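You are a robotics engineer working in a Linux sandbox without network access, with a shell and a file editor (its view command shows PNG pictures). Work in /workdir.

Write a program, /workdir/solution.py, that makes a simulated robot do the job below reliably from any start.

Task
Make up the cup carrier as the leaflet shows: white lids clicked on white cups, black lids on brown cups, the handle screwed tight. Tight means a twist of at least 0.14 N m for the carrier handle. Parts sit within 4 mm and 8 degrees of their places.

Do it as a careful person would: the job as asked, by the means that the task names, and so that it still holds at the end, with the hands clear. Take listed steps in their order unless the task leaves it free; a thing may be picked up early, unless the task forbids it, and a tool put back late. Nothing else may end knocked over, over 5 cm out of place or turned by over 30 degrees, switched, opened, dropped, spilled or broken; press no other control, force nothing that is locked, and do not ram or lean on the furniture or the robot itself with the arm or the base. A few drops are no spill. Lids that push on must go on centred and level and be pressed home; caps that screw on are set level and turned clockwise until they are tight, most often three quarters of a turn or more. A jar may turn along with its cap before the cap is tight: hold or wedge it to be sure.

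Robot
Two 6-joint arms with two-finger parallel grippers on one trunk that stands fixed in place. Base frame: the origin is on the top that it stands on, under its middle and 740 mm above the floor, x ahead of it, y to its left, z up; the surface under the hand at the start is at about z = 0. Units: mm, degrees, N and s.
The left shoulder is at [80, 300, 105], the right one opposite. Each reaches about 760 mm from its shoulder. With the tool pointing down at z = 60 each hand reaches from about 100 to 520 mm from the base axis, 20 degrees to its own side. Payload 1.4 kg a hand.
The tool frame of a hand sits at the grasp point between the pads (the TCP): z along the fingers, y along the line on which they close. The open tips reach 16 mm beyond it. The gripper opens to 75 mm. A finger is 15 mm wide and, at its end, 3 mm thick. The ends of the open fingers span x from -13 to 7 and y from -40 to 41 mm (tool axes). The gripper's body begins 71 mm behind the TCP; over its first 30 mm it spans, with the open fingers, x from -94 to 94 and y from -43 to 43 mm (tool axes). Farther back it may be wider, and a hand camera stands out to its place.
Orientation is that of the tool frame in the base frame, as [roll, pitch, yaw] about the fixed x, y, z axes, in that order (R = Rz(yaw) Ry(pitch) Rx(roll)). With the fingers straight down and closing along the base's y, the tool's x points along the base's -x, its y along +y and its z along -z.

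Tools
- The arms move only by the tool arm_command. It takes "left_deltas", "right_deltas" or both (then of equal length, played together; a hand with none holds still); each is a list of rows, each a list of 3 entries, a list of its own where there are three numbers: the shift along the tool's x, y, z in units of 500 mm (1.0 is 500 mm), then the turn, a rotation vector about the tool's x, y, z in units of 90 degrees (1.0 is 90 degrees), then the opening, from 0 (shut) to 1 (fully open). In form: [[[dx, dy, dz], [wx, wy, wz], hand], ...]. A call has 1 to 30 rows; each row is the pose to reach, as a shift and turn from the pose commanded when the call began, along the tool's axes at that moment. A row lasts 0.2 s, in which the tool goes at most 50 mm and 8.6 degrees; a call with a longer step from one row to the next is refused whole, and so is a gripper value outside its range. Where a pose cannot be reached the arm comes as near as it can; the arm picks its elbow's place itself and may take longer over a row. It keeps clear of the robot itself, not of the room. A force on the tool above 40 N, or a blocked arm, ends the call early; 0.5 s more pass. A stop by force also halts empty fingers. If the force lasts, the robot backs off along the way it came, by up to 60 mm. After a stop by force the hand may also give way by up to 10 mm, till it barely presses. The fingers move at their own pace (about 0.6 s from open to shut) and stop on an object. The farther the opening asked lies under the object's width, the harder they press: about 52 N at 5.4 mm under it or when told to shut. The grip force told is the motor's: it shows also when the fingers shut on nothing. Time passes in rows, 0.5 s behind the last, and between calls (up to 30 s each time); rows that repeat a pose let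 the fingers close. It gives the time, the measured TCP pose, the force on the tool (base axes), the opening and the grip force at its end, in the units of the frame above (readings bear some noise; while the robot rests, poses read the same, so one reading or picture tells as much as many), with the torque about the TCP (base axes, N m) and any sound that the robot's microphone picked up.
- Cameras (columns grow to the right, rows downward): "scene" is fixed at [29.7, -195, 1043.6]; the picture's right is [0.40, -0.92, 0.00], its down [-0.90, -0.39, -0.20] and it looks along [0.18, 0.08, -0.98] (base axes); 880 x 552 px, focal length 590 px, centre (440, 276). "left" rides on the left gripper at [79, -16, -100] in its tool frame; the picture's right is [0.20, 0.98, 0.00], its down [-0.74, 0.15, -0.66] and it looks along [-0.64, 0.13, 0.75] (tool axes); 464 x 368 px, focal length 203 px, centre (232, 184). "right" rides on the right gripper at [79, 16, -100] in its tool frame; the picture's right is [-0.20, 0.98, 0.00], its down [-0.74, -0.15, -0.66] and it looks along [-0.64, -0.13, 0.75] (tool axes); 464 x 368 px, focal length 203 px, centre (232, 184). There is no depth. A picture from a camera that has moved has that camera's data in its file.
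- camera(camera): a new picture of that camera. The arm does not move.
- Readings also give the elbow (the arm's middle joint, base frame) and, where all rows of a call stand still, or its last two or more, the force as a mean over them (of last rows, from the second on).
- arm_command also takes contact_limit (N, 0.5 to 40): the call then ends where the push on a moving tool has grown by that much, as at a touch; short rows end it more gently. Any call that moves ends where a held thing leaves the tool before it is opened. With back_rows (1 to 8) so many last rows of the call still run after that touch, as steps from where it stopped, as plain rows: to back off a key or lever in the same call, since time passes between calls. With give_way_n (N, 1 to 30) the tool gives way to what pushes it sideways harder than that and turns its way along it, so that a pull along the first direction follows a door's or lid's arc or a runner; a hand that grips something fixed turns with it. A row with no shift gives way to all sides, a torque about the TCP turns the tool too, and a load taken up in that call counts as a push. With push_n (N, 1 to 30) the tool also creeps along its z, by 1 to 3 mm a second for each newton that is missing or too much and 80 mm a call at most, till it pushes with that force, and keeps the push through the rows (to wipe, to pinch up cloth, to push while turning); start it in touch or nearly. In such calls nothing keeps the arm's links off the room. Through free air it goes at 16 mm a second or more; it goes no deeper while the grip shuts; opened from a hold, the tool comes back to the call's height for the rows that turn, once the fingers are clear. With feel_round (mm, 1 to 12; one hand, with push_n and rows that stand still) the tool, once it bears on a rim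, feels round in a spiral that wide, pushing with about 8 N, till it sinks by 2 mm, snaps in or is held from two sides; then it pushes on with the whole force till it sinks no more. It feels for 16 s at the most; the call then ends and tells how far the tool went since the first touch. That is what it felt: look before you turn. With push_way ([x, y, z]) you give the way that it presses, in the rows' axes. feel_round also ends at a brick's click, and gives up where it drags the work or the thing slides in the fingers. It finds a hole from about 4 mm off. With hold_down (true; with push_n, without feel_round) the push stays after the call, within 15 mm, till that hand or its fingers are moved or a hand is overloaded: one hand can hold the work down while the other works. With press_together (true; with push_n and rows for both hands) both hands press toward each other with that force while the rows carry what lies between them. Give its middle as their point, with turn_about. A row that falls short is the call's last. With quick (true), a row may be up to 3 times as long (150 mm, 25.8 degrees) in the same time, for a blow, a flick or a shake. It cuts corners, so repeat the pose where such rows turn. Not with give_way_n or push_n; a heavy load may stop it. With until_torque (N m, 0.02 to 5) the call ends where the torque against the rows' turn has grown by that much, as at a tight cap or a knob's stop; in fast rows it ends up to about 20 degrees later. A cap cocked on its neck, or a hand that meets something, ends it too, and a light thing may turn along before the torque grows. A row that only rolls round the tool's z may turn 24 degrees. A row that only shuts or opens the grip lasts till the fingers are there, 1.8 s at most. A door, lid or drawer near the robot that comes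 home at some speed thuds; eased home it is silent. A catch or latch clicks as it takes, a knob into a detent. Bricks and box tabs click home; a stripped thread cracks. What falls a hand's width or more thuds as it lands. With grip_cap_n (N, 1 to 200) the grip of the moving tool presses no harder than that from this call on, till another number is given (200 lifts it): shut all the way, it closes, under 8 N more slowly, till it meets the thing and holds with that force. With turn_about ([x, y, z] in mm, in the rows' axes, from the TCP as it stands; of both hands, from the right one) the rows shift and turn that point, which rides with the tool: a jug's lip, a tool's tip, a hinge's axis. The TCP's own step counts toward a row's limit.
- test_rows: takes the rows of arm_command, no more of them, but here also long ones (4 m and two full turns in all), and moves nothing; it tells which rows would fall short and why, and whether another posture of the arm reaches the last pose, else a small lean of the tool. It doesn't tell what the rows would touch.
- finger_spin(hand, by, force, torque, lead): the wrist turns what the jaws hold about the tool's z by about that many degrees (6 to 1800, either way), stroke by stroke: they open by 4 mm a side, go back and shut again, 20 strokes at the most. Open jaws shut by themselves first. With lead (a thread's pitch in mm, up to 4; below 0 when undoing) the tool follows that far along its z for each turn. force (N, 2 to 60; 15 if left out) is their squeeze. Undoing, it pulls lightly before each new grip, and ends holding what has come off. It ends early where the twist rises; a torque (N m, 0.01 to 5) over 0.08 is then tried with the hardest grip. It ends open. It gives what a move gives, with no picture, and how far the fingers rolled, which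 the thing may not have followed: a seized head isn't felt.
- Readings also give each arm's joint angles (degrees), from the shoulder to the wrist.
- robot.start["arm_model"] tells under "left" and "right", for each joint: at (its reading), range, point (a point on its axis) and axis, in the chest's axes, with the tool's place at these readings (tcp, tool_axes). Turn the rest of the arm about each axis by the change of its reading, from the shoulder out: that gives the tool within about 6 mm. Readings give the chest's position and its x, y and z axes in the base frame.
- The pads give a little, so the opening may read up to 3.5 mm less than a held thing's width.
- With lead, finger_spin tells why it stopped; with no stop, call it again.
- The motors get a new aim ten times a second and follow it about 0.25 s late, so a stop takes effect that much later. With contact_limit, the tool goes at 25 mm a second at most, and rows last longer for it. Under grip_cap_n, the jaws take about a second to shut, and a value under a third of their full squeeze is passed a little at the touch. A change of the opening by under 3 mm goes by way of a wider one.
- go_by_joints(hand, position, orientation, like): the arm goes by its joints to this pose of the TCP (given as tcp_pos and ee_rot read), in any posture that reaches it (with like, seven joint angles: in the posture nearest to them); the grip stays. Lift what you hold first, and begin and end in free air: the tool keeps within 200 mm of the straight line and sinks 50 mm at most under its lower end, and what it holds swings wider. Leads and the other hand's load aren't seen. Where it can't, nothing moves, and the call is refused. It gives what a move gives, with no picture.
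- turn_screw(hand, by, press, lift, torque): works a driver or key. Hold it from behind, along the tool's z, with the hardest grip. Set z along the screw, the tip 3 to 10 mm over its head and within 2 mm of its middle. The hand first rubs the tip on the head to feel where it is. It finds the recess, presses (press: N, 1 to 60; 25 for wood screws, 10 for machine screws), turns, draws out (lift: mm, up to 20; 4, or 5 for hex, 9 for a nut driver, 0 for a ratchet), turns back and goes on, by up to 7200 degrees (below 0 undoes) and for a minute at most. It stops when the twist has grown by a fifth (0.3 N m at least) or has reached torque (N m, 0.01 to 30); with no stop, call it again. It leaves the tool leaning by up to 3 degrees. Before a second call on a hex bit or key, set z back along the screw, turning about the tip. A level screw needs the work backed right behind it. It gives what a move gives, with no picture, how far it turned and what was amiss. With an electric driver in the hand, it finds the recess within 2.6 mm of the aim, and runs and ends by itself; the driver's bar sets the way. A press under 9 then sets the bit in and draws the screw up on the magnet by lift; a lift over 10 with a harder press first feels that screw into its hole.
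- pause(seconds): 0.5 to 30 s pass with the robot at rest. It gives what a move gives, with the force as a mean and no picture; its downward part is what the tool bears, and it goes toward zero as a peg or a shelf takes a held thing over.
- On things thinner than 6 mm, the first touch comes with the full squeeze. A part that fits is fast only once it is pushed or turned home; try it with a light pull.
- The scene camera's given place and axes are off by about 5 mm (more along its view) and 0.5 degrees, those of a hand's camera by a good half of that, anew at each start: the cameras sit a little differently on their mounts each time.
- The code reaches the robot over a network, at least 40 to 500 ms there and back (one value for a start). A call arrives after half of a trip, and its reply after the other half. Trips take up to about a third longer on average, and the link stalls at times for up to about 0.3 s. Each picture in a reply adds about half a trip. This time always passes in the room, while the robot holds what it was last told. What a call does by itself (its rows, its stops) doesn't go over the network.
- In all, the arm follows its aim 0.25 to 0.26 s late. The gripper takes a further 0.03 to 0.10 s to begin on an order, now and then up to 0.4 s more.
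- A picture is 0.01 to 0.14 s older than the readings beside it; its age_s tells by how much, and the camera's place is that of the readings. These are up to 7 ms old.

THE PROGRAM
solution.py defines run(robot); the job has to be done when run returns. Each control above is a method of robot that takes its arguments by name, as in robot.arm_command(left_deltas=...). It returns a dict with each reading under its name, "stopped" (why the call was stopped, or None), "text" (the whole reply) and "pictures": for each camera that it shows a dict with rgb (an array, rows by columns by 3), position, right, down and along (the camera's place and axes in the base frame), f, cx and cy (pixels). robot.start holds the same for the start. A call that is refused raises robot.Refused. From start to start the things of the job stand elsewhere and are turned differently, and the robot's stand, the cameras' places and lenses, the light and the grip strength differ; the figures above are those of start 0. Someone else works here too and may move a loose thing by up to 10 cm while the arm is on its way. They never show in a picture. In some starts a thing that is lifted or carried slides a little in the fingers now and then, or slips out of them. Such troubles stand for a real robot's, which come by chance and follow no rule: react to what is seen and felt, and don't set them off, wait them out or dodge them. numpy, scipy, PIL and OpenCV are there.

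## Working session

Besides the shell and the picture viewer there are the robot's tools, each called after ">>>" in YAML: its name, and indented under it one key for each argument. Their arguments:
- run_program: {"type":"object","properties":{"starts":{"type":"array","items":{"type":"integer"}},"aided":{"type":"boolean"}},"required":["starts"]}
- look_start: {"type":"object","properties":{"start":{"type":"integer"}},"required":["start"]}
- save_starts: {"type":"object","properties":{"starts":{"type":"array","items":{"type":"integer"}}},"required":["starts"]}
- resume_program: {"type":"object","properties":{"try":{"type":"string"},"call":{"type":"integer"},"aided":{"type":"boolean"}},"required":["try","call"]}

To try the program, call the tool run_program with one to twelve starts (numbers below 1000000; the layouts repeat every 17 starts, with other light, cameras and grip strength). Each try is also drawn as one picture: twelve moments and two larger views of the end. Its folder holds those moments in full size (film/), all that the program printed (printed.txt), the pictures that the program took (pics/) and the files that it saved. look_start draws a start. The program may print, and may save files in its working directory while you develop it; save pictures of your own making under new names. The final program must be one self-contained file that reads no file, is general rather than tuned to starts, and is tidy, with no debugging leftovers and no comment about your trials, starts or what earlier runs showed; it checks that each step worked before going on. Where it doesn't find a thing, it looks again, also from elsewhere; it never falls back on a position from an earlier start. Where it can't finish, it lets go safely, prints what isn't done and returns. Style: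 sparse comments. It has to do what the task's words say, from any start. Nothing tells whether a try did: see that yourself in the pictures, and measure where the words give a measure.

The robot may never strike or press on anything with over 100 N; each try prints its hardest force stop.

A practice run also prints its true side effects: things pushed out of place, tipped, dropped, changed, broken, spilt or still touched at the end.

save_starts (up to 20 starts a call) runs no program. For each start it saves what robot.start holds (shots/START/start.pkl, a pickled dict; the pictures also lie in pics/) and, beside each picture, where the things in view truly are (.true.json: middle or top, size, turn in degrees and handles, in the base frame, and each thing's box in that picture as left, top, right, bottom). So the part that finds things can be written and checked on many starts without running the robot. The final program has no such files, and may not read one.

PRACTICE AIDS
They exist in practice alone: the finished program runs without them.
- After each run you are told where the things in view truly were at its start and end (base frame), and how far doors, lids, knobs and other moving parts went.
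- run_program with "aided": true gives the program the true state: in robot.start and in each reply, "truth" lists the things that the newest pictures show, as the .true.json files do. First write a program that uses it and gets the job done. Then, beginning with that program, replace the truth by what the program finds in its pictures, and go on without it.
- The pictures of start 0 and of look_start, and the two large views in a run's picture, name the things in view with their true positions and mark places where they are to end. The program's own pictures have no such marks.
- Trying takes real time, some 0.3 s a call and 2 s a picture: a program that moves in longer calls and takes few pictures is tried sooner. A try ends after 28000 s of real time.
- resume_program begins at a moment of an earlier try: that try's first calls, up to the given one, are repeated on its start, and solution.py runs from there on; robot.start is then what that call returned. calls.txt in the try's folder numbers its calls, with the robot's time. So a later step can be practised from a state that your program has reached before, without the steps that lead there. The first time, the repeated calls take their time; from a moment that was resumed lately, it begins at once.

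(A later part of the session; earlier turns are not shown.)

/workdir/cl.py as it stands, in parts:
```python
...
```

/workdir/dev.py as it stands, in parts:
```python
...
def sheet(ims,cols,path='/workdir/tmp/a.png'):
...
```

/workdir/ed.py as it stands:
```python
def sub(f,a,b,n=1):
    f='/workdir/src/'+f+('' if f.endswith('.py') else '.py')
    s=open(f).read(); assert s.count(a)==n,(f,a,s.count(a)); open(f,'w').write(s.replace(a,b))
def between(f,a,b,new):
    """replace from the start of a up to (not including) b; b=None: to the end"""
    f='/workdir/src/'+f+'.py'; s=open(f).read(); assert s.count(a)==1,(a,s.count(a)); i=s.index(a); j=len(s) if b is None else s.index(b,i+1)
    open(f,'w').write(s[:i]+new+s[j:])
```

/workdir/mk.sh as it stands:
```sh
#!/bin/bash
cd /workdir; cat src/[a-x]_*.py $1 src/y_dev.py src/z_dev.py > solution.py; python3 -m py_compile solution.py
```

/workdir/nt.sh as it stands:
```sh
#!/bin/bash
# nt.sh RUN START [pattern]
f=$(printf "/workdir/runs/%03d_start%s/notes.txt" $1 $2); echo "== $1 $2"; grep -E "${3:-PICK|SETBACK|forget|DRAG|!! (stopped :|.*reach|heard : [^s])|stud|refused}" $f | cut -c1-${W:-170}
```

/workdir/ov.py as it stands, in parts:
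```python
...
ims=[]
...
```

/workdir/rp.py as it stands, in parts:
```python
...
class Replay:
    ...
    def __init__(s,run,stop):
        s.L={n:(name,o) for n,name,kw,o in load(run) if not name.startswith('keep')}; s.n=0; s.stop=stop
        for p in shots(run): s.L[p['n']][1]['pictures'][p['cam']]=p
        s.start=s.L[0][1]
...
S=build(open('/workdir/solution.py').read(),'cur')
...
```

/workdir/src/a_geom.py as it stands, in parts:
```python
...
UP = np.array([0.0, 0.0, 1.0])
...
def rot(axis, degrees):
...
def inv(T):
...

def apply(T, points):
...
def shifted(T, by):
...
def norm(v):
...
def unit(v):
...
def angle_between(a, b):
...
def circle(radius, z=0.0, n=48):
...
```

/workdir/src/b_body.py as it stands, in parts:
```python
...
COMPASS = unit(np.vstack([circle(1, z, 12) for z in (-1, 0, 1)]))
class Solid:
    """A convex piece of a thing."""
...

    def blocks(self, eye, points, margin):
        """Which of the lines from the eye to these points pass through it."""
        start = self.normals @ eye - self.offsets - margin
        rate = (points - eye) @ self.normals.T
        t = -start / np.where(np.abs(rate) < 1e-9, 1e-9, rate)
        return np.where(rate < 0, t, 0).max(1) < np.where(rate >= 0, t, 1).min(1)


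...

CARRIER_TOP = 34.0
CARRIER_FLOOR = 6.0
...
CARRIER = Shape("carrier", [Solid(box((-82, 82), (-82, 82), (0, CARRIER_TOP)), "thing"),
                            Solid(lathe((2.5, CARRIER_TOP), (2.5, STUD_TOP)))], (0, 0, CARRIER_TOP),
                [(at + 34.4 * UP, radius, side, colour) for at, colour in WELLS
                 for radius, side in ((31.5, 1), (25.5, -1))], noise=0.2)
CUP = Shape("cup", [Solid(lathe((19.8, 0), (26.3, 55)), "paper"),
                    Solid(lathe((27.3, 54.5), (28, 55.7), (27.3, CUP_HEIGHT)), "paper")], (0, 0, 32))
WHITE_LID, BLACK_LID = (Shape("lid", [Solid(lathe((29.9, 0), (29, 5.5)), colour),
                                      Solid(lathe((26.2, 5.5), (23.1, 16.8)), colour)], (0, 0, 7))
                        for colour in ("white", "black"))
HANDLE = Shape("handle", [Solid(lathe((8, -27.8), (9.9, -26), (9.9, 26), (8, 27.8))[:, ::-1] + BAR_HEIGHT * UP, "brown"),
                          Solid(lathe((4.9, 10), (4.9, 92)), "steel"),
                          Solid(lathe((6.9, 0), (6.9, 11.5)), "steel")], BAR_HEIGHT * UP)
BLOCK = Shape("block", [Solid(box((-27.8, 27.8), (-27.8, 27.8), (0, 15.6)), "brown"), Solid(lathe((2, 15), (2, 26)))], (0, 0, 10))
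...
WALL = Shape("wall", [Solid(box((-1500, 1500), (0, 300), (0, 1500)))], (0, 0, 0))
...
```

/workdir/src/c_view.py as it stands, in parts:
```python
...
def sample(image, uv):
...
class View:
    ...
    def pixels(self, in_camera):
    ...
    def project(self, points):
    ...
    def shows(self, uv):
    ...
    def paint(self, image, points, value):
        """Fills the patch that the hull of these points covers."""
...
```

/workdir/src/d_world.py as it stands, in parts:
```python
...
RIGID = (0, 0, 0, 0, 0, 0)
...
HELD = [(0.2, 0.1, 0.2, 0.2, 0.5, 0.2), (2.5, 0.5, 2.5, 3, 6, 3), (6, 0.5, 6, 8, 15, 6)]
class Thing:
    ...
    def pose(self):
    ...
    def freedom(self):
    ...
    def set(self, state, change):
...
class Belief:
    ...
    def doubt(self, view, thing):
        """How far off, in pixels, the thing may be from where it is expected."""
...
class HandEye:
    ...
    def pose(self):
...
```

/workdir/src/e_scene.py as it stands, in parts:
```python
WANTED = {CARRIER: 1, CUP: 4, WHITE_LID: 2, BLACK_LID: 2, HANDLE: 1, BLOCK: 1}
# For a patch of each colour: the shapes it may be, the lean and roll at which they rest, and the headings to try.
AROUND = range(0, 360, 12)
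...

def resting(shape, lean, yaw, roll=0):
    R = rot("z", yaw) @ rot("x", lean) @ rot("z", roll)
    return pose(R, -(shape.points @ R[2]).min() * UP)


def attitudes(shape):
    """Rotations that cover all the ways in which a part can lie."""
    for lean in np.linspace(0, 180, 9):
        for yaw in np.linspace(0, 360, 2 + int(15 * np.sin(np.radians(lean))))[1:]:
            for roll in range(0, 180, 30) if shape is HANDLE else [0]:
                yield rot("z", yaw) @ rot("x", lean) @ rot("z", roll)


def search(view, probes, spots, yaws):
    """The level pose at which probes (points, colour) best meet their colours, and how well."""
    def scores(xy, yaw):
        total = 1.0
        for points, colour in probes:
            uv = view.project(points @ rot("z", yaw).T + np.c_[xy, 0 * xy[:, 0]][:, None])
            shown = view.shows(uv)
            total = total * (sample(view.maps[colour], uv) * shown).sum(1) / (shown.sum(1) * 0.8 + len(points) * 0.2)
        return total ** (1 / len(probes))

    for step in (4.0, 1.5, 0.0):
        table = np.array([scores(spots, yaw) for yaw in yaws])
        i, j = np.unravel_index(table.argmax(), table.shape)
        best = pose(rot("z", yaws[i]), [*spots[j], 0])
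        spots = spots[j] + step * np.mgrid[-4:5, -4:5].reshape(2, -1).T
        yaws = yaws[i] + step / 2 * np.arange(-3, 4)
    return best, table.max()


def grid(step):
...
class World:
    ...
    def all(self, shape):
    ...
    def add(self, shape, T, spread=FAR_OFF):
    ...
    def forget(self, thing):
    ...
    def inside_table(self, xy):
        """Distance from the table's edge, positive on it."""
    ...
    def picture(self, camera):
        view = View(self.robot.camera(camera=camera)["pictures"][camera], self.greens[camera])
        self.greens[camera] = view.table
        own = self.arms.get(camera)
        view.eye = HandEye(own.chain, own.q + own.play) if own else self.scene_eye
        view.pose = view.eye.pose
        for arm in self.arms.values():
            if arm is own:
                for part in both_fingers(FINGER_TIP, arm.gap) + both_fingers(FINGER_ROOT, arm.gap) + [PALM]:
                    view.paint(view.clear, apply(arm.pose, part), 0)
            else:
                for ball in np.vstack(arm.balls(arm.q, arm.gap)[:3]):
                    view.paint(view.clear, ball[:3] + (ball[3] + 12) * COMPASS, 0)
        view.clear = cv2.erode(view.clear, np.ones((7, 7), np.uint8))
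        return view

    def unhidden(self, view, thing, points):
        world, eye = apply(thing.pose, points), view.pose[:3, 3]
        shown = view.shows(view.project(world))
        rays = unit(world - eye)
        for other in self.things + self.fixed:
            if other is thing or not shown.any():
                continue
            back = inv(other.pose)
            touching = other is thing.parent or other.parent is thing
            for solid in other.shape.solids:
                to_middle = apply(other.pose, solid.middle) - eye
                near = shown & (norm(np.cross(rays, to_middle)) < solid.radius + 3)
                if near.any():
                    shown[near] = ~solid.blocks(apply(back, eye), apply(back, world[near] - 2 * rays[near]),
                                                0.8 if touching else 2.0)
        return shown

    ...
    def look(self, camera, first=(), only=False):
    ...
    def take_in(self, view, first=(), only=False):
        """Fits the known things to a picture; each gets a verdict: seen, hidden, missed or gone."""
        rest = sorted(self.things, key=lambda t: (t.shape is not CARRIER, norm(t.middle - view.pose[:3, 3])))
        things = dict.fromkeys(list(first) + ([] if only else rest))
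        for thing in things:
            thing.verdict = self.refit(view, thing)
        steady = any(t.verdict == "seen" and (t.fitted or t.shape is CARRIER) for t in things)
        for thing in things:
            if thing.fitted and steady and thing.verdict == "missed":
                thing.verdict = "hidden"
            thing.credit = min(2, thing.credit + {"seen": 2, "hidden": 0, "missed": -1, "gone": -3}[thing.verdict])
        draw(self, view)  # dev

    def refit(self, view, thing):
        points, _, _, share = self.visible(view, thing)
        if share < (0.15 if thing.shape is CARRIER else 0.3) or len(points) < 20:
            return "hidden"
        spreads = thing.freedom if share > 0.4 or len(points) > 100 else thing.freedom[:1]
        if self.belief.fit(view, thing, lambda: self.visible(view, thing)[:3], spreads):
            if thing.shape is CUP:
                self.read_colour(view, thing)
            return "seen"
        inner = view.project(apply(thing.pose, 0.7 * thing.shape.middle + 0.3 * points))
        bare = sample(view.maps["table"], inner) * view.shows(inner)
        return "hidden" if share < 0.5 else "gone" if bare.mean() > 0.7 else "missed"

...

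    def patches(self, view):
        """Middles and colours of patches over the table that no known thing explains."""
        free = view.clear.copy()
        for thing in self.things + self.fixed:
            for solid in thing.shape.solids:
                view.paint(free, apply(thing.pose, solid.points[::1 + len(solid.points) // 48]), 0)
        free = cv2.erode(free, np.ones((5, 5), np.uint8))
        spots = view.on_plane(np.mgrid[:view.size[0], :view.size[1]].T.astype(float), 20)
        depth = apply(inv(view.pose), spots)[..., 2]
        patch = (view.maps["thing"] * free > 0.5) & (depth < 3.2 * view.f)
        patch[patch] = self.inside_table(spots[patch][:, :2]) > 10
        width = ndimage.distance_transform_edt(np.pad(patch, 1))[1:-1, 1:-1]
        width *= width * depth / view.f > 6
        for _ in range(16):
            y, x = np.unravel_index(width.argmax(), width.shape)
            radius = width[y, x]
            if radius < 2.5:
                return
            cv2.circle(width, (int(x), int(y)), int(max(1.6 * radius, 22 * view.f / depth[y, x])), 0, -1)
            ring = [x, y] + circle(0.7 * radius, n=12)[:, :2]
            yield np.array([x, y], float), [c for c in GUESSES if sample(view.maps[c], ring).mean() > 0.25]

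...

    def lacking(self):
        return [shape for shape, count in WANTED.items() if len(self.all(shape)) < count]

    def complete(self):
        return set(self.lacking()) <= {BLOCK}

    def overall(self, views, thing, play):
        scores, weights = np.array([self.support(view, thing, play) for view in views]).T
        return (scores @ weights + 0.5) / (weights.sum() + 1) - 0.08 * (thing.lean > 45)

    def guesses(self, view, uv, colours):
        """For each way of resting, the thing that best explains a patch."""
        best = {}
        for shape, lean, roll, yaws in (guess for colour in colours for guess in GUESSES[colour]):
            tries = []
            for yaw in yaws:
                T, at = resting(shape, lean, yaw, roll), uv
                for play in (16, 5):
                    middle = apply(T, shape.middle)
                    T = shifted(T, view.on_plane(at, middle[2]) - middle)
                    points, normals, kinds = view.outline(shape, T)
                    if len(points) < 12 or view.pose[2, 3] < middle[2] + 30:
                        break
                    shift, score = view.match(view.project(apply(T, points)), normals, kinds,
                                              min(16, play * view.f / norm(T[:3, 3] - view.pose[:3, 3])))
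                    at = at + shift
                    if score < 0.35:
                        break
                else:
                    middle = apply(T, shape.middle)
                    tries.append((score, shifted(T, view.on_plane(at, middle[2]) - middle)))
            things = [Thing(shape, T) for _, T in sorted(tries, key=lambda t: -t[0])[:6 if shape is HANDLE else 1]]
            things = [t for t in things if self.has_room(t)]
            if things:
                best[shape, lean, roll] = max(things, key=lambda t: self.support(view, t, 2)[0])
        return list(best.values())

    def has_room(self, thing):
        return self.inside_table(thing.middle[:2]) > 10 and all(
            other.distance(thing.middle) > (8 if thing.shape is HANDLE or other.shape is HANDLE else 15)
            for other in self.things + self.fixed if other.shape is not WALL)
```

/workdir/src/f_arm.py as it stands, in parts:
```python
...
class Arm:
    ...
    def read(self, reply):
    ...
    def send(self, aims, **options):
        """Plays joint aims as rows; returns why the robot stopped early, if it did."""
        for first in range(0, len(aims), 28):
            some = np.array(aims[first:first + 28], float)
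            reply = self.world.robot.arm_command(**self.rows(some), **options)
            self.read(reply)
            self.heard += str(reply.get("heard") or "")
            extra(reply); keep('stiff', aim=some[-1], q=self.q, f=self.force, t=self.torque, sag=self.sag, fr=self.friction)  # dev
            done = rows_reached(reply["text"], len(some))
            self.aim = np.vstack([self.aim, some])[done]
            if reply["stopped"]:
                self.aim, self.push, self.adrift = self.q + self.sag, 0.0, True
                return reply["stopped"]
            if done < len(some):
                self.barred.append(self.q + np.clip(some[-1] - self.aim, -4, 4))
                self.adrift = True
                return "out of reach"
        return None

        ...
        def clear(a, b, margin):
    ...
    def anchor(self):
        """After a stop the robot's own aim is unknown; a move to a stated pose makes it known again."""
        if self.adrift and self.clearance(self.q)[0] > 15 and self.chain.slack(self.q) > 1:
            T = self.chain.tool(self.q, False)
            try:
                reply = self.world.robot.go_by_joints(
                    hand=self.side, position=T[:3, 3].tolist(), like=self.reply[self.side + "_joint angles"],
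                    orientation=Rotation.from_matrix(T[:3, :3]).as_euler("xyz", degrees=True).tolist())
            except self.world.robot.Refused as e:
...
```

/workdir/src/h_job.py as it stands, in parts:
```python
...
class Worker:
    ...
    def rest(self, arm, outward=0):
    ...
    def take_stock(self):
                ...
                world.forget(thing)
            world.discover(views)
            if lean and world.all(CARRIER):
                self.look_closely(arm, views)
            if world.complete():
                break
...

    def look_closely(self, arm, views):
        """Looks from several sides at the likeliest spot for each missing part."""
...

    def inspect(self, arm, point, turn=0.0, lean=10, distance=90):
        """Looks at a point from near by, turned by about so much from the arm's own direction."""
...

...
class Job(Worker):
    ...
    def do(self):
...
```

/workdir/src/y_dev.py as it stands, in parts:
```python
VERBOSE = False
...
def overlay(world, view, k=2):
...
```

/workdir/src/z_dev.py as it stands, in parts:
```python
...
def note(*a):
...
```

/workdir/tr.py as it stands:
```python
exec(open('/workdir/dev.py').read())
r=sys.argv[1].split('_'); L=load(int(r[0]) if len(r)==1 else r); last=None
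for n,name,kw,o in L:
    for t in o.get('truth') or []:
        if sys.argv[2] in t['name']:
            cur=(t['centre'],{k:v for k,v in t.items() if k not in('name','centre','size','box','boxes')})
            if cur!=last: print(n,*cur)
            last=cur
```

```bash
cd /workdir; W=170 ./nt.sh 19 28 "PICK.*handle|SETBACK|forget|verified|tumbled|closed [0-9]\.|stud"; python3 tr.py 19_28 "carrier handle" | awk 'NR%2==0' | sed 's/, .foot.*//' | head -30
```

```text
== 19 28
[23]   verified [('block', 0, 2, 0.83), ('lid', 0, 2, 0.93), ('lid', 0, 2, 0.97), ('cup', 0, 2, 0.78), ('cup', 0, 2, 0.97), ('lid', 0, 2, 0.86), ('cup', 0, 2, 0.97), ('cu
[47]   tumbled handle True 0.66 [ 408.7 -312.1   20.5] 104.85
[66] SETBACK a cup is not where it was [('cup', 'gone', -1)]
[83]   forget cup [186.2 -80.7   0. ]
[83]   verified [('cup', 0, 2, 0.95)]
[117] SETBACK a handle is not where it was [('handle', 'missed', -2)]
[149] SETBACK a handle is not where it was [('handle', 'missed', -2)]
[382] PICK right handle brown [ 408.2 -408.9   47.9] 104.87 w 10 lean 15.0 -35.63
[396]   closed 0.0 40.2
[397] SETBACK the fingers missed the handle [('handle', 'missed', -8)]
[415]   forget handle [ 408.  -408.8   48.3]
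[415]   verified [('handle', 95, 2, 0.78)]
[426] PICK right handle brown [ 421.9 -410.9   31.9] 95.83 w 10 lean 15.0 -36.16
[429] SETBACK a handle is not where it was [('handle', 'missed', 1)]
[457] PICK right handle brown [ 439.9 -410.2    9.4] 84.16 w 10 lean 15.0 -37.11
[462] SETBACK a handle is not where it was [('handle', 'missed', 1)]
[490] PICK right handle brown [ 428.5 -409.6   12.2] 84.14 w 10 lean 15.0 -38.58
[554] PICK right handle brown [ 414.  -455.     5.5] 87.68 w 56 lean 32.69 -16.36
[589]   on stud [ 0.3  0.2 -0.4] 0.1 [ 1.4 -0.7  1.7]
503 [413.0, -356.0, 22.0] {'yaw': 11.0, 'tilt': 90
507 [408.0, -355.0, 107.0] {'yaw': 13.0, 'tilt': 92
509 [353.0, -477.0, 110.0] {'yaw': 121.0, 'tilt': 92
512 [359.0, -477.0, 51.0] {'yaw': 117.0, 'tilt': 85
515 [359.0, -478.0, 21.0] {'yaw': 117.0, 'tilt': 84
519 [362.0, -477.0, 9.0] {'yaw': 116.0, 'tilt': 88
571 [363.0, -477.0, 58.0] {'yaw': 116.0, 'tilt': 88
573 [328.0, -281.0, 146.0] {'yaw': -134.0, 'tilt': 49
575 [321.0, -222.0, 129.0] {'yaw': -60.0, 'tilt': 1
579 [323.0, -220.0, 110.0] {'yaw': -60.0, 'tilt': 0
582 [323.0, -221.0, 103.0] {'yaw': -60.0, 'tilt': 0
584 [323.0, -221.0, 106.0] {'yaw': -60.0, 'tilt': 0
586 [323.0, -219.0, 106.0] {'yaw': -60.0, 'tilt': 0
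588 [323.0, -220.0, 97.0] {'yaw': -60.0, 'tilt': 0
592 [323.0, -220.0, 97.0] {'yaw': -74.0, 'tilt': 0
594 [323.0, -219.0, 97.0] {'yaw': -102.0, 'tilt': 0
596 [323.0, -219.0, 97.0] {'yaw': -130.0, 'tilt': 0
598 [324.0, -219.0, 97.0] {'yaw': -146.0, 'tilt': 0
614 [324.0, -219.0, 97.0] {'yaw': -174.0, 'tilt': 0
616 [324.0, -219.0, 97.0] {'yaw': 158.0, 'tilt': 0
618 [325.0, -219.0, 97.0] {'yaw': 130.0, 'tilt': 0
620 [325.0, -219.0, 97.0] {'yaw': 102.0, 'tilt': 0
622 [325.0, -219.0, 97.0] {'yaw': 74.0, 'tilt': 0
624 [325.0, -220.0, 97.0] {'yaw': 46.0, 'tilt': 0
626 [325.0, -220.0, 97.0] {'yaw': 41.0, 'tilt': 0
640 [325.0, -219.0, 96.0] {'yaw': 41.0, 'tilt': 0
642 [325.0, -219.0, 96.0] {'yaw': 13.0, 'tilt': 0
644 [325.0, -219.0, 96.0] {'yaw': -15.0, 'tilt': 0
646 [325.0, -220.0, 96.0] {'yaw': -43.0, 'tilt': 0
648 [325.0, -220.0, 96.0] {'yaw': -71.0, 'tilt': 0
```

```bash
cd /workdir; K=.45 python3 ov.py 19_11 250 268 273 348 354 358 362 369 380 382 395 397; python3 cl.py 19_11 352 369 | cut -c1-110
```

```text
353 r arm 5 0.0 {} 600.1 [320.8, -160.2, 91.9] gap 59.5 16.8 F [0.78, 0.11, 7.4] -0.02  
355 r arm 5 0.0 {} 602.2 [322.7, -160.3, 90.8] gap 59.5 17.1 F [0.06, 0.65, 11.25] 0.0  
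356 r arm 5 0.0 {} 603.9 [323.6, -159.9, 90.2] gap 59.5 16.9 F [0.04, 0.02, 11.94] 0.0  
357 r arm 5 0.0 {} 605.5 [323.4, -160.0, 90.0] gap 59.5 16.7 F [-0.69, 0.38, 12.04] 0.02  
358 r arm 5 0.0 {} 607.1 [323.6, -159.6, 89.5] gap 59.5 17.2 F [-0.06, -0.21, 14.65] 0.03  
359 r arm 5 0.0 {} 608.7 [323.9, -160.4, 88.4] gap 59.5 17.7 F [-0.23, -0.05, 15.52] 0.01  
360 r arm 5 0.0 {} 610.3 [323.3, -158.7, 87.8] gap 59.5 16.8 F [0.0, 0.48, 15.58] -0.01  
361 r arm 8 0.0 {} 612.6 [325.0, -158.9, 86.2] gap 59.5 16.5 F [-1.21, -0.36, 22.02] 0.0  
362 r arm 8 0.0 {} 615.1 [312.3, -160.2, 51.7] gap 47.5 0.2 F [-0.36, -0.29, 14.64] 0.01  stopped in row 8 (ri
363 r arm 11 0.0 {} 617.9 [317.4, -164.5, 67.3] gap 32.8 16.3 F [0.44, 0.85, -0.48] -0.01  
364 r arm 6 0.0 {} 619.7 [317.0, -163.8, 66.9] gap 32.8 16.0 F [0.41, 0.63, 0.48] 0.01  
365 r arm 4 0.0 {} 621.6 [316.5, -164.2, 63.7] gap 32.7 17.3 F [0.74, 1.05, -0.17] 0.03  
366 r arm 2 38.7 {'grip_cap_n': 5} 622.9 [315.7, -165.3, 63.9] gap 38.6 0.1 F [-0.33, 0.07, -0.43] 0.0  
367 r arm 2 74.0 {'grip_cap_n': 200} 624.1 [315.6, -165.2, 63.9] gap 73.6 0.1 F [0.55, -0.07, 0.01] -0.03  
368 r arm 7 74.0 {} 626.1 [316.6, -165.6, 104.0] gap 73.6 0.1 F [-0.42, 0.06, -0.94] 0.02  
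```

View /workdir/tmp/a.png

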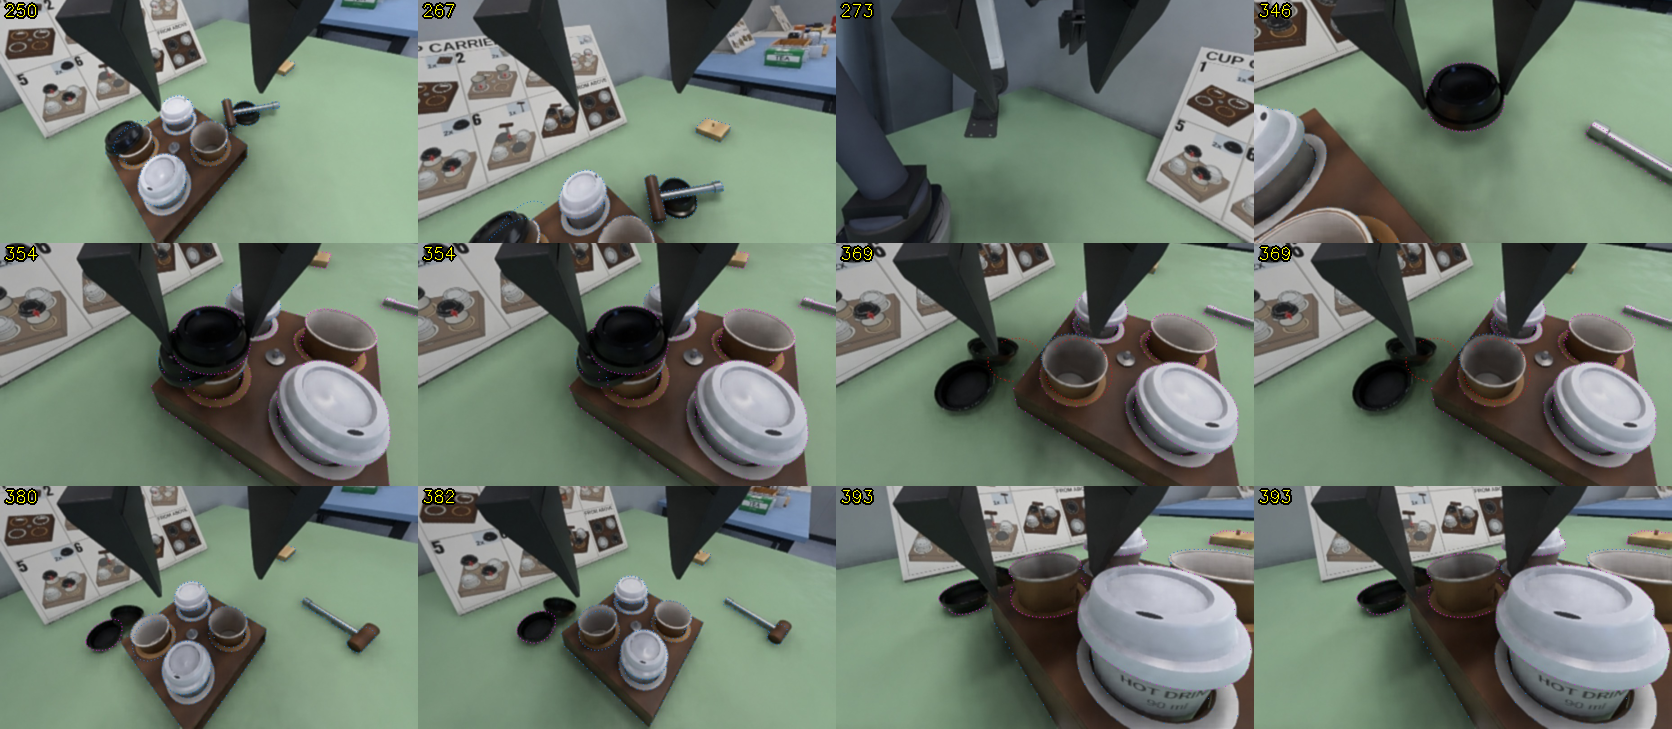

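```bash
cd /workdir; cp -r src old/src_019; cat > tmp/e5.py <<'E'
import sys; sys.path.insert(0,'/workdir')
from ed import *
between('b_body','    def blocks','CARRIER_TOP =','''    def entry(self, eye, points, margin=0.0):
        """How far along the lines from the eye to these points it is met, as a share; infinity if not at all."""
        start = self.normals @ eye - self.offsets - margin
        rate = (points - eye) @ self.normals.T
        t = -start / np.where(np.abs(rate) < 1e-9, 1e-9, rate)
        first = np.where(rate < 0, t, 0).max(1)
        return np.where(first < np.where(rate >= 0, t, 1).min(1), first, np.inf)

    def skin(self):
        """Evenly spread points of the surface, and their outward normals scaled by the area that each stands for."""
        step = np.clip(np.ptp(self.points, axis=0).min() / 3, 4, 8)
        points = self.middle + step * (np.mgrid[-12:12, -12:12, -12:12].reshape(3, -1).T + 0.45)
        points = points[np.abs(self.distance(points)) < step / 2]
        normals = self.normals[(points @ self.normals.T - self.offsets).argmax(1)]
        return points - normals * self.distance(points)[:, None], normals * step ** 2


class Shape:
    """Solids, painted rings (middle, radius, side, colour) and the point by which it is spotted."""

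    def __init__(self, name, solids, middle, rings=(), noise=0.5):
        self.name, self.solids, self.rings, self.noise = name, solids, rings, noise
        self.middle = np.array(middle, float)
        self.points = np.vstack([s.points for s in solids])
        self.body = np.vstack([self.points[::4], np.outer(np.linspace(0, 1, 7), self.middle)])
        self.skins = {colour: Solid(np.vstack([s.points for s in solids if s.colour == colour])).skin()
                      for colour in {s.colour for s in solids} - {None}}

    def distance(self, p):
        return np.min([s.distance(p) for s in self.solids], axis=0)


''')
sub('e_scene','''                    shown[near] = ~solid.blocks(apply(back, eye), apply(back, world[near] - 2 * rays[near]),
                                                0.8 if touching else 2.0)
''','''                    ends = apply(back, world[near] - 2 * rays[near])
                    shown[near] = solid.entry(apply(back, eye), ends, 0.8 if touching else 2.0) > 1
''')
between('e_scene','# For a patch of each colour','def resting','\n\n')
between('e_scene','def attitudes','def search','')
between('e_scene','    def patches',None,'''    def lacking(self):
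        return [shape for shape, count in WANTED.items() if len(self.all(shape)) < count]

    def complete(self):
        return set(self.lacking()) <= {BLOCK}


# ---------------------------------------------------------------- finding loose parts

# The leans and rolls at which each part can rest on the table.
RESTS = {CUP: [(0, 0), (180, 0), (82, 0)], WHITE_LID: [(0, 0), (180, 0)], BLACK_LID: [(0, 0), (180, 0)],
         HANDLE: [(0, 0), (88, 0), (77, 90)], BLOCK: [(0, 0)]}


class Clues:
    """What a picture shows that the known things don't explain, as evidence for and against each material."""

    def __init__(self, world, view):
        self.view = view
        view.pose = view.eye.pose
        uv = np.mgrid[:view.size[0], :view.size[1]].T.astype(float)
        self.rays = np.concatenate([(uv - view.centre) / view.f, np.ones_like(uv[..., :1])], -1)
        self.depth = np.full(view.clear.shape, 3000, np.float32)
        self.explained = np.ones_like(view.clear)
        view.paint(self.explained, world.table.points[world.table.vertices] @ np.eye(2, 3), 0)
        self.explained = np.maximum(self.explained, view.maps["table"])
        self.explain(*[t for t in world.things + world.fixed if t.shape is not WALL and t.freedom is not HELD])

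    def explain(self, *things):
        view = self.view
        for thing in things:
            back = inv(thing.pose) @ view.pose
            for solid in thing.shape.solids:
                patch = np.zeros_like(view.clear)
                view.paint(patch, apply(thing.pose, solid.points), 1)
                depth = np.full_like(self.depth, np.inf)
                depth[patch > 0] = 3000 * solid.entry(back[:3, 3], apply(back, 3000 * self.rays[patch > 0]), 1)
                fits = view.maps.get("brown" if thing.shape is CARRIER else solid.colour, patch).copy()
                for middle, _, _, _ in thing.shape.rings[::2]:
                    for arc in zip(*[np.roll(circle(r, n=12), k, 0) for r in (25, 33) for k in (0, 1)]):
                        view.paint(fits, apply(thing.pose, middle + arc), 1)
                self.explained = np.where(depth < self.depth, np.maximum(fits, view.maps["table"]), self.explained)
                self.depth = np.minimum(depth, self.depth)
        known = self.explained
        self.maps = {name: view.free * (m * (1.1 - known) - (1 - m) * (0.3 + 0.7 * known)) for name, m in view.maps.items()}
        self.maps["steel"] = np.maximum(self.maps["thing"] * (1 - view.maps["brown"]), -0.3)

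    def at(self, material, points):
        """The evidence at points in space, and how much it counts: nothing where they are hidden."""
        view = self.view
        p = (points - view.pose[:3, 3].astype(np.float32)) @ view.pose[:3, :3].astype(np.float32)
        uv = view.pixels(p)
        shown = view.shows(uv) & (p[..., 2] > 20) & (p[..., 2] < sample(self.depth, uv) + 4)
        return sample(self.maps[material], uv), shown * view.f / np.maximum(p[..., 2], view.f)


class Finder:
    """Finds parts as the poses at which their surfaces gather the most evidence from all pictures together."""

    def __init__(self, world, views):
        self.world = world
        self.clues = [Clues(world, view) for view in views]
        self.rng = np.random.default_rng(len(views))

    def peaks(self, shape):
        """Points near the table or the known things at which the pictures agree on a part's colour, best first."""
        spots = grid(9)[self.world.inside_table(grid(9)) > 5]
        points = np.vstack([np.c_[spots, np.full(len(spots), z)] for z in range(10, 150 if shape is HANDLE else 105, 10)])
        room = np.min([t.distance(points) for t in self.world.things + self.world.fixed], axis=0)
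        points = points[(room > 0) & (np.minimum(room, points[:, 2]) < max(36, shape.middle[2] + 1))]
        total, count = np.zeros(len(points)), np.full(len(points), 0.5)
        for clue in self.clues:
            around = circle(5 if shape is HANDLE else 11, n=4) @ clue.view.pose[:3, :3].T
            values, weights = clue.at(shape.solids[0].colour, (points[:, None] + around).astype(np.float32))
            total += (values * weights).mean(1)
            count += weights.mean(1)
        scores = total / count
        while scores.max() > 0.12:
            yield points[scores.argmax()]
            scores[norm(points - points[scores.argmax()]) < 40] = 0

    def weigh(self, shape, poses, clues):
        """For each pose, the evidence that a part gathers there and the most that it could."""
        total, most = np.zeros((2, len(poses)))
        R, at = np.swapaxes(poses[:, :3, :3], 1, 2), poses[:, None, :3, 3]
        for material, (points, normals) in shape.skins.items():
            points = (points @ R + at).astype(np.float32)
            for clue in clues:
                facing = unit(clue.view.pose[:3, 3] - points[:, :1]) @ poses[:, :3, :3] @ normals.T
                values, weights = clue.at(material, points)
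                weights = weights * np.maximum(facing[:, 0], 0)
                total += (values * weights).sum(1)
                most += weights.sum(1)
        sunk = np.maximum(-(shape.body @ R + at)[..., 2].min(1) - 1, 0)
        return total - 0.02 * sunk * most, most

    def climb(self, shape, poses, spread, clues):
        for scale in (1, 1, 0.7, 0.5, 0.35, 0.25, 0.15, 0):
            totals = self.weigh(shape, poses, clues)[0]
            poses = np.tile(poses[np.argsort(-totals)[:10]], (12 if spread[2] else 5, 1, 1))
            steps = scale * self.rng.normal(size=(len(poses), 6)) * spread * (np.arange(len(poses)) >= 10)[:, None]
            R = Rotation.from_rotvec(steps[:, 3:], degrees=True).as_matrix() @ poses[:, :3, :3]
            poses = pose(R, poses[:, :3, 3] + steps[:, :3] + (poses[:, :3, :3] - R) @ shape.middle)
        return totals.max(), poses[0]

    def guess(self, shape, point):
        """The evidence for a part near a point, its best pose, and whether that is a plain rest on the table."""
        clues = [c for c in self.clues if c.at("thing", point + 25 * COMPASS)[1].any()]
        rests = np.array([resting(shape, lean, yaw, roll) for lean, roll in RESTS[shape] for yaw in range(0, 360, 8)])
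        rests = shifted(rests, (point - rests[:, :3, :3] @ shape.middle + self.rng.normal(0, 4, (len(rests), 3))) * [1, 1, 0])
        plain, T = self.climb(shape, rests, (6, 6, 0, 0, 0, 8), clues)
        if plain < 0.9 * self.weigh(shape, T[None], clues)[1][0] and shape is not BLOCK:
            R = Rotation.random(1200 if shape is HANDLE else 250, random_state=1).as_matrix()
            tries = np.vstack([T[None], pose(R, point - R @ shape.middle + self.rng.normal(0, 4, (len(R), 3)))])
            total, tumbled = self.climb(shape, tries, (5, 5, 5, 12, 12, 12), clues)
            note("   guess", shape.name, point, int(plain), int(total), int(self.weigh(shape, T[None], clues)[1][0]), apply(tumbled, shape.middle), angle_between(tumbled[:3, 2], UP)) if VERBOSE else None  # dev
            if 0.88 * total > plain:
                return 0.88 * total, tumbled, False
        return plain, T, True

    def discover(self):
        """Adds the parts that are lacking and to be seen; returns them, each with how sure that is (0 to 1)."""
        world, found = self.world, {}
        guesses = [(*self.guess(shape, point), shape) for shape in world.lacking()
                   for point in itertools.islice(self.peaks(shape), 14 - len(world.things))]
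        for _, T, plain, shape in sorted(guesses, key=lambda guess: -guess[0]):
            total, most = np.ravel(self.weigh(shape, T[None], self.clues))
            note("   cand", shape.name, apply(T, shape.middle), int(angle_between(T[:3, 2], UP)), plain, int(_), int(total), total / (most + 1)) if VERBOSE else None  # dev
            if shape not in world.lacking() or total < 0.25 * most + 300:
                continue
            thing = world.add(shape, T, (4, 4, 0.15, 0.15, 0.15, 5) if plain else (3, 3, 3, 4, 4, 4))
            verdicts = []
            for clue in self.clues:
                clue.view.pose = clue.view.eye.pose
                verdicts.append(world.refit(clue.view, thing, [RIGID]))
            note("  found", shape.name, thing.middle, int(thing.lean), plain, total / most, "".join(v[0] for v in verdicts if v != "hidden"))  # dev
            if verdicts.count("seen") <= verdicts.count("missed") / 2 + 2 * verdicts.count("gone"):
                world.things.remove(thing)
                continue
            thing.credit = 2
            found[thing] = total / most * plain * min(verdicts.count("seen") / 2, 1)
            for clue in self.clues:
                clue.explain(thing)
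        return found
''')
sub('e_scene','''    def refit(self, view, thing):''','''    def refit(self, view, thing, spreads):''')
sub('e_scene','''        spreads = thing.freedom if share > 0.4 or len(points) > 100 else thing.freedom[:1]''','''        spreads = spreads if share > 0.4 or len(points) > 100 else spreads[:1]''')
sub('e_scene','self.refit(view, thing)','self.refit(view, thing, thing.freedom)')
sub('e_scene','''np.ones((7, 7), np.uint8))
        return view''','''np.ones((7, 7), np.uint8))
        view.free = view.clear.copy()
        for held in filter(None, (arm.held for arm in self.arms.values())):
            view.paint(view.free, apply(held.pose, held.shape.points), 0)
        return view''')
sub('h_job','''            world.discover(views)
            if lean and world.all(CARRIER):
                self.look_closely(arm, views)
''','''            if world.all(CARRIER):
                self.find_parts(arm, views, lean > 0)
''')
between('h_job','    def look_closely','    def inspect','''    def find_parts(self, arm, views, insist):
        """Finds the lacking parts in these pictures, with a closer look from several sides where there is doubt."""
        world = self.world
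        if not world.lacking():
            return
        finder = Finder(world, views)
        doubtful = [t for t, sure in finder.discover().items() if sure < 0.5 and t.shape is not BLOCK]
        points = [t.middle for t in doubtful]
        for shape in world.lacking():
            points += itertools.islice(finder.peaks(shape), int(insist and shape is not BLOCK))
        for thing in doubtful:
            world.forget(thing)
        views += [self.inspect(arm, p, turn, 10, max(90, 175 - p[2])) for p in points for turn in (-80, 0, 80)]
        if points:
            Finder(world, views).discover()

''')
E
python3 tmp/e5.py; ./mk.sh; nproc; cat >> rp.py <<'E'
def initial(run):
    """job and views at the first search of a recorded run"""
    r=Replay(run,9999); j=S.Job(r); got=[]
    def fp(arm,views,ins): got.extend(views); raise Stop
    j.find_parts=fp; out,S._OUT=S._OUT,io.StringIO()
    try: j.do()
    except Stop: pass
    S._OUT=out; return j,got
def passive(j,hi):
    """takes in the recorded calls up to hi; returns the views"""
    r=j.world.robot; views=[]
    while r.n<hi:
        name,o=r.L.get(r.n+1,('',0))
        if name=='camera': views.append(j.world.look(list(o['pictures'])[0]))
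        else:
            r.n+=1
            if name in('arm_command','go_by_joints'):
                for a in j.world.arms.values(): a.read(o)
    return views
def truths(r,lo,hi):
    out=[]
    for n in range(hi,lo-1,-1):
        for t in (r.L.get(n,(0,{}))[1].get('truth') or []) if r.L.get(n,('',))[0] in('camera','start') else []:
            if not any(t['name']==u['name'] and norm(np.subtract(t['centre'],u['centre']))<12 for u in out): out.append(t)
    return out
def compare(th,tr):
    c=apply(th.pose,[0,0,{'handle':55,'cup':28.5,'lid':8.5,'block':13}.get(th.shape.name,24)])
    t=min(tr,key=lambda x:norm(np.array(x['centre'])-c)+999*(not x['name'].endswith(th.shape.name)))
    return norm(c-t['centre']),th.lean-t.get('tilt',0)
E
cat > tmp/t4.py <<'E'
exec(open('/workdir/rp.py').read())
import time
run=tuple(map(int,sys.argv[1].split('_'))); V=len(sys.argv)>2
j,views=initial(run); t=time.time()
if not V: S._OUT=io.StringIO()
f=Finder(j.world,views); t1=time.time()-t
if V and sys.argv[2]=='2':
    S.VERBOSE=True; n0=S.note; S.note=lambda *a:None if 'fit' in a[0] else n0(*a)
got=f.discover(); tr=truths(j.world.robot,0,j.world.robot.n)
print(run,'t %.0f %.0f'%(t1,time.time()-t),'lack',[s.name for s in j.world.lacking()],'min sure %.2f'%min(got.values()),[(th.shape.name,round(float(s),2),np.round(compare(th,tr))) for th,s in got.items() if s<0.5 or compare(th,tr)[0]>12 or abs(compare(th,tr)[1])>4])
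E
python3 tmp/t4.py 19_28 2
```

```text
2
[0]    guess cup [ 413. -467.   10.] 2898 3195 8687 [ 425.7 -463.6   22.8] 81.89
[0]    guess cup [ 539. -260.   20.] 3180 3228 8152 [ 553.5 -251.3   24.5] 178.93
[0]    guess cup [197. -62.  30.] 5664 5830 6329 [190.6 -74.1  29.6] 168.72
[0]    guess cup [ 566. -476.   10.] 2950 3036 4450 [ 581.4 -468.5   21.7] 83.61
[0]    guess cup [ 584. -440.   10.] 2502 2590 4108 [ 582.3 -467.6   23.5] 81.08
[0]    guess cup [ 413. -314.   20.] 1310 1391 8788 [ 414.5 -334.6   23.8] 81.0
[0]    guess cup [ 170. -170.   30.] 3976 4488 4473 [ 155.8 -188.6   37.3] 178.46
[0]    guess cup [413.  82.  40.] 1581 2038 4998 [422.7  70.5  43.2] 25.55
[0]    guess lid [ 413. -467.   10.] 5758 6557 6428 [ 431.  -465.4    7. ] 0.62
[0]    guess lid [197. -53.  30.] 4040 5238 4925 [187.6 -75.   34.2] 34.31
[0]    guess lid [ 152. -206.   30.] 3214 4213 3886 [ 151.1 -191.    41.3] 38.32
[0]    guess lid [278. 118.  20.] 1204 2065 2828 [277.8  90.1  38.6] 166.3
[0]    guess lid [179. -89.  20.] 4090 5476 4929 [185.1 -80.5  42.5] 43.79
[0]    guess lid [ 170. -170.   30.] 3262 4082 3897 [ 153.3 -188.1   38.4] 139.74
[0]    guess lid [413.  82.  40.] 641 1175 1668 [411.4  79.1  35.2] 82.98
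[0]    guess lid [ 431. -107.   30.] -219 1821 3335 [ 434.3 -124.2   49.7] 26.25
[0]    guess lid [440. 109.  10.] 529 1184 916 [424.2  93.9  30.7] 91.29
[0]    guess lid [ 125. -539.   20.] 1929 2090 7077 [ 117.8 -562.9   14.6] 15.12
[0]    guess lid [  53. -467.   10.] 1717 1782 6201 [  53.5 -497.9   12.8] 12.13
[0]    guess lid [ 161. -575.   20.] 1976 2044 7634 [ 128.7 -573.7   14.1] 13.32
[0]    guess lid [ 494. -314.   10.] 4951 4974 6176 [ 492.5 -313.9    6.3] 0.95
[0]    guess lid [ 404. -332.   20.] 4171 4171 6413 [ 414.3 -342.3    9.8] 180.0
[0]    guess lid [ 377. -332.   50.] 4072 4193 6482 [ 415.4 -343.9   10.9] 174.59
[0]    guess lid [ 458. -305.   30.] 4799 4801 6120 [ 492.4 -314.8    6.6] 1.09
[0]    guess lid [ 440. -350.   10.] 4532 4541 6465 [ 421.6 -342.8    6.6] 0.92
[0]    guess handle [ 395. -314.   20.] 3889 5507 5397 [ 407.4 -311.9   22.9] 89.59
[0]    guess handle [ 557. -476.   20.] 1733 1788 2740 [ 573.1 -478.3    9.1] 88.07
[0]    guess handle [ 422. -125.   20.] 1812 2220 3417 [ 428.7 -128.2   19.9] 134.34
[0]    guess handle [ 593. -494.   10.] 1781 1781 2811 [ 572.4 -478.6   10.4] 88.0
[0]    guess handle [260.  37.  50.] 1525 1861 2398 [257.   49.3  36.2] 102.72
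[0]    guess handle [260.  64.  20.] 1619 2043 2742 [262.7  62.   26.1] 98.49
[0]    guess handle [ 584. -440.   20.] 1333 1333 2359 [ 576.4 -473.1   10.4] 88.0
[0]    guess handle [ 422. -368.  100.] 1303 2137 4622 [ 400.3 -333.8   12.8] 94.7
[0]    guess handle [278. 100.  10.] 1779 2065 2577 [265.8  67.2  22.7] 104.58
[0]    guess handle [ 620. -458.   10.] 1315 1328 2268 [ 580.1 -468.2   16.6] 98.81
[0]    guess handle [ 440. -305.   20.] 3839 5150 5376 [ 408.7 -311.9   23.1] 83.61
[0]    guess handle [ 368. -152.   80.] 833 1788 2914 [ 412.1 -129.4   31.7] 109.54
[0]    guess handle [ 458. -107.   10.] 1763 2168 3547 [ 429.1 -128.4   20.8] 101.61
[0]    cand cup [188.2 -78.6  32. ] 0 True 6684 6631 1.02
[0]   found cup [187.1 -80.1  32. ] 0 True 1.02 sss
[0]    cand lid [ 431.  -465.4    7. ] 0 False 5770 6543 1.02
[0]   found lid [ 431.  -465.9    8. ] 1 False 1.02 sssss
[0]    cand cup [193.4 -71.4  25. ] 180 True 5664 -190 -0.06
[0]    cand cup [ 432.6 -122.5   32. ] 0 True 5535 5504 0.9
[0]   found cup [ 431.9 -123.3   31.9] 0 True 0.9 ssss
[0]    cand cup [269.9  74.2  32. ] 0 True 5515 5575 1.04
[0]   found cup [270.3  72.4  32. ] 0 True 1.04 sss
[0]    cand lid [ 555.5 -250.1    7. ] 0 True 5469 5461 1.01
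[0]   found lid [ 555.1 -250.9    7. ] 0 True 1.01 sssss
[0]    cand cup [269.8  73.7  32. ] 0 True 5467 387 0.08
[0]    cand lid [ 491.5 -314.     7. ] 0 True 4951 4926 0.8
[0]   found lid [ 492.6 -313.4    6.8] 0 True 0.8 sssss
[0]    cand handle [ 407.4 -311.9   22.9] 89 False 4846 5426 0.93
[0]   found handle [ 408.6 -311.7   21.6] 92 False 0.93 smmss
[0]    cand lid [185.1 -80.5  42.5] 43 False 4819 86 0.03
[0]    cand lid [ 491.3 -313.     7. ] 0 True 4799 320 0.06
[0]    cand lid [187.6 -75.   34.2] 34 False 4609 -204 -0.33
[0]    cand cup [ 152.6 -186.4   32. ] 0 True 4592 4638 0.99
[0]   found cup [ 151.7 -186.9   32. ] 0 True 0.99 ss
[0]    cand block [ 588.8 -465.2   10. ] 0 True 4588 4544 1.04
[0]   found block [ 586.6 -464.7   10. ] 0 True 1.04 ss
[0]    cand lid [ 421.5 -344.4    7. ] 0 True 4532 3680 0.84
[0]   found lid [ 423.5 -345.4    6.9] 0 True 0.84 ssss
[0]    cand handle [ 408.7 -311.9   23.1] 83 False 4532 564 0.12
[0]    cand block [ 588.3 -464.9   10. ] 0 True 4409 329 0.08
[0]    cand lid [ 414.3 -342.3    9.8] 180 True 4171 139 0.03
[0]    cand lid [ 412.2 -342.1    9.8] 180 True 4072 -90 -0.02
[0]    cand block [ 588.6 -465.5   10. ] 0 True 4065 391 0.09
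[0]    cand cup [ 160.1 -185.5   25. ] 180 True 3976 -182 -0.06
[0]    cand lid [ 151.1 -191.    41.3] 38 False 3708 75 0.03
[0]    cand lid [ 153.3 -188.1   38.4] 139 False 3592 0 0.0
[0]    cand cup [ 552.9 -251.2   25. ] 180 True 3180 -1618 -0.2
[0]    cand cup [ 579.7 -470.9   24.4] 82 True 2950 -520 -0.12
[0]    cand cup [ 422.5 -465.    24.4] 82 True 2898 -2430 -0.28
[0]    cand cup [ 581.9 -468.7   24.4] 82 True 2502 -746 -0.16
[0]    cand block [ 440.1 -120.1   10. ] 0 True 2383 -838 -0.34
[0]    cand block [273.2  85.1  10. ] 0 True 2373 -680 -0.44
[0]    cand block [ 437.6 -115.6   10. ] 0 True 2280 -720 -0.31
[0]    cand block [272.9  86.5  10. ] 0 True 2187 -817 -0.51
[0]    cand lid [ 131.8 -578.2    7. ] 0 True 1976 1936 0.25
[0]    cand block [ 436.1 -122.8   10. ] 0 True 1972 -1088 -0.39
[0]    cand handle [ 428.7 -128.2   19.9] 134 False 1953 48 0.03
[0]    cand lid [ 113.2 -560.3    7. ] 0 True 1929 1882 0.27
[0]    cand handle [ 429.1 -128.4   20.8] 101 False 1908 7 0.0
[0]    cand handle [ 400.3 -333.8   12.8] 94 False 1881 -1442 -0.32
[0]    cand handle [265.8  67.2  22.7] 104 False 1817 -121 -0.13
[0]    cand lid [277.8  90.1  38.6] 166 False 1817 -210 -0.7
[0]    cand handle [262.7  62.   26.1] 98 False 1798 -109 -0.08
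[0]    cand cup [422.7  70.5  43.2] 25 False 1793 1985 0.28
[0]    cand handle [ 572.4 -478.6   10.4] 88 True 1781 83 0.03
[0]    cand handle [ 572.5 -478.6   10.4] 88 True 1733 84 0.04
[0]    cand lid [  43.8 -490.9    7. ] 0 True 1717 1683 0.27
[0]    cand handle [257.   49.3  36.2] 102 False 1638 -124 -0.07
[0]    cand lid [ 434.3 -124.2   49.7] 26 False 1602 -424 -0.15
[0]    cand handle [ 412.1 -129.4   31.7] 109 False 1574 -99 -0.05
[0]    cand handle [ 576.4 -473.1   10.4] 88 True 1333 15 0.01
[0]    cand handle [ 588.5 -462.4   10.4] 88 True 1315 -37 -0.02
[0]    cand cup [ 413.8 -332.5   24.4] 82 True 1310 -3661 -0.46
[0]    cand block [ 423.4 -316.5   10. ] 0 True 1236 -2685 -0.78
[0]    cand block [ 422.4 -317.1   10. ] 0 True 1205 -2594 -0.75
[0]    cand lid [424.2  93.9  30.7] 91 False 1042 1225 0.87
[0]    cand lid [411.4  79.1  35.2] 82 False 1034 1111 0.36
[0]    cand block [ 381.5 -294.3   10. ] 0 True 213 -1234 -0.47
[0]    cand block [ 320.4 -290.3   10. ] 0 True 130 30 0.02
[0]    cand block [ 369.8 -160.1   10. ] 0 True 31 19 0.26
(19, 28) t 0 12 lack [] min sure 0.00 [('lid', 0.0, array([4., 2.])), ('handle', 0.0, array([4., 3.]))]
```

```bash
cd /workdir; cat > tmp/e6.py <<'E'
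import sys; sys.path.insert(0,'/workdir')
from ed import *
between('e_scene','        rests = np.array([resting','        if plain < 0.9','''        rests = []
        for lean, roll in RESTS[shape]:
            tries = pose(rot("z", np.arange(0, 360, 6))) @ resting(shape, lean, 0, roll)
            aside = point - tries[:, :3, :3] @ shape.middle + self.rng.normal(0, 5, (len(tries), 3))
            rests.append(self.climb(shape, shifted(tries, aside * [1, 1, 0]), (7, 7, 0, 0, 0, 12), clues))
        plain, T = max(rests, key=lambda rest: rest[0])
''')
sub('e_scene','''                fits = view.maps.get(''','''                if not thing.shape.skins:
                    depth = cv2.erode(depth, np.ones((13, 13), np.uint8))
                fits = view.maps.get(''')
sub('e_scene','solid.colour, patch).copy()','solid.colour, np.ones_like(patch)).copy()')
E
python3 tmp/e6.py; ./mk.sh; cat > tmp/t5.py <<'E'
exec(open('/workdir/rp.py').read())
j,views=initial((19,28)); S._OUT=io.StringIO(); f=Finder(j.world,views); f.discover(); h=j.world.all(HANDLE)[0]
ims=[];ms=[]
for v in views:
    u=v.project(apply(h.pose,[0,0,55]))
    if v.shows(u[None])[0] and apply(inv(v.pose),h.middle)[2]>0:
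        k=4; im=S.overlay(j.world,v,k); x,y=(u*k).astype(int); c=lambda im:np.pad(im,((170,170),(170,170),(0,0)))[y:y+340,x:x+340]
        ims.append(c(im)); m=np.dstack([v.maps['brown'],v.maps['table'],v.maps['black']])*255; ms.append(c(cv2.resize(m.astype(np.uint8),None,fx=k,fy=k)))
sheet(ims+ms,len(ims))
E
python3 tmp/t5.py
```

```text
(no output)
```

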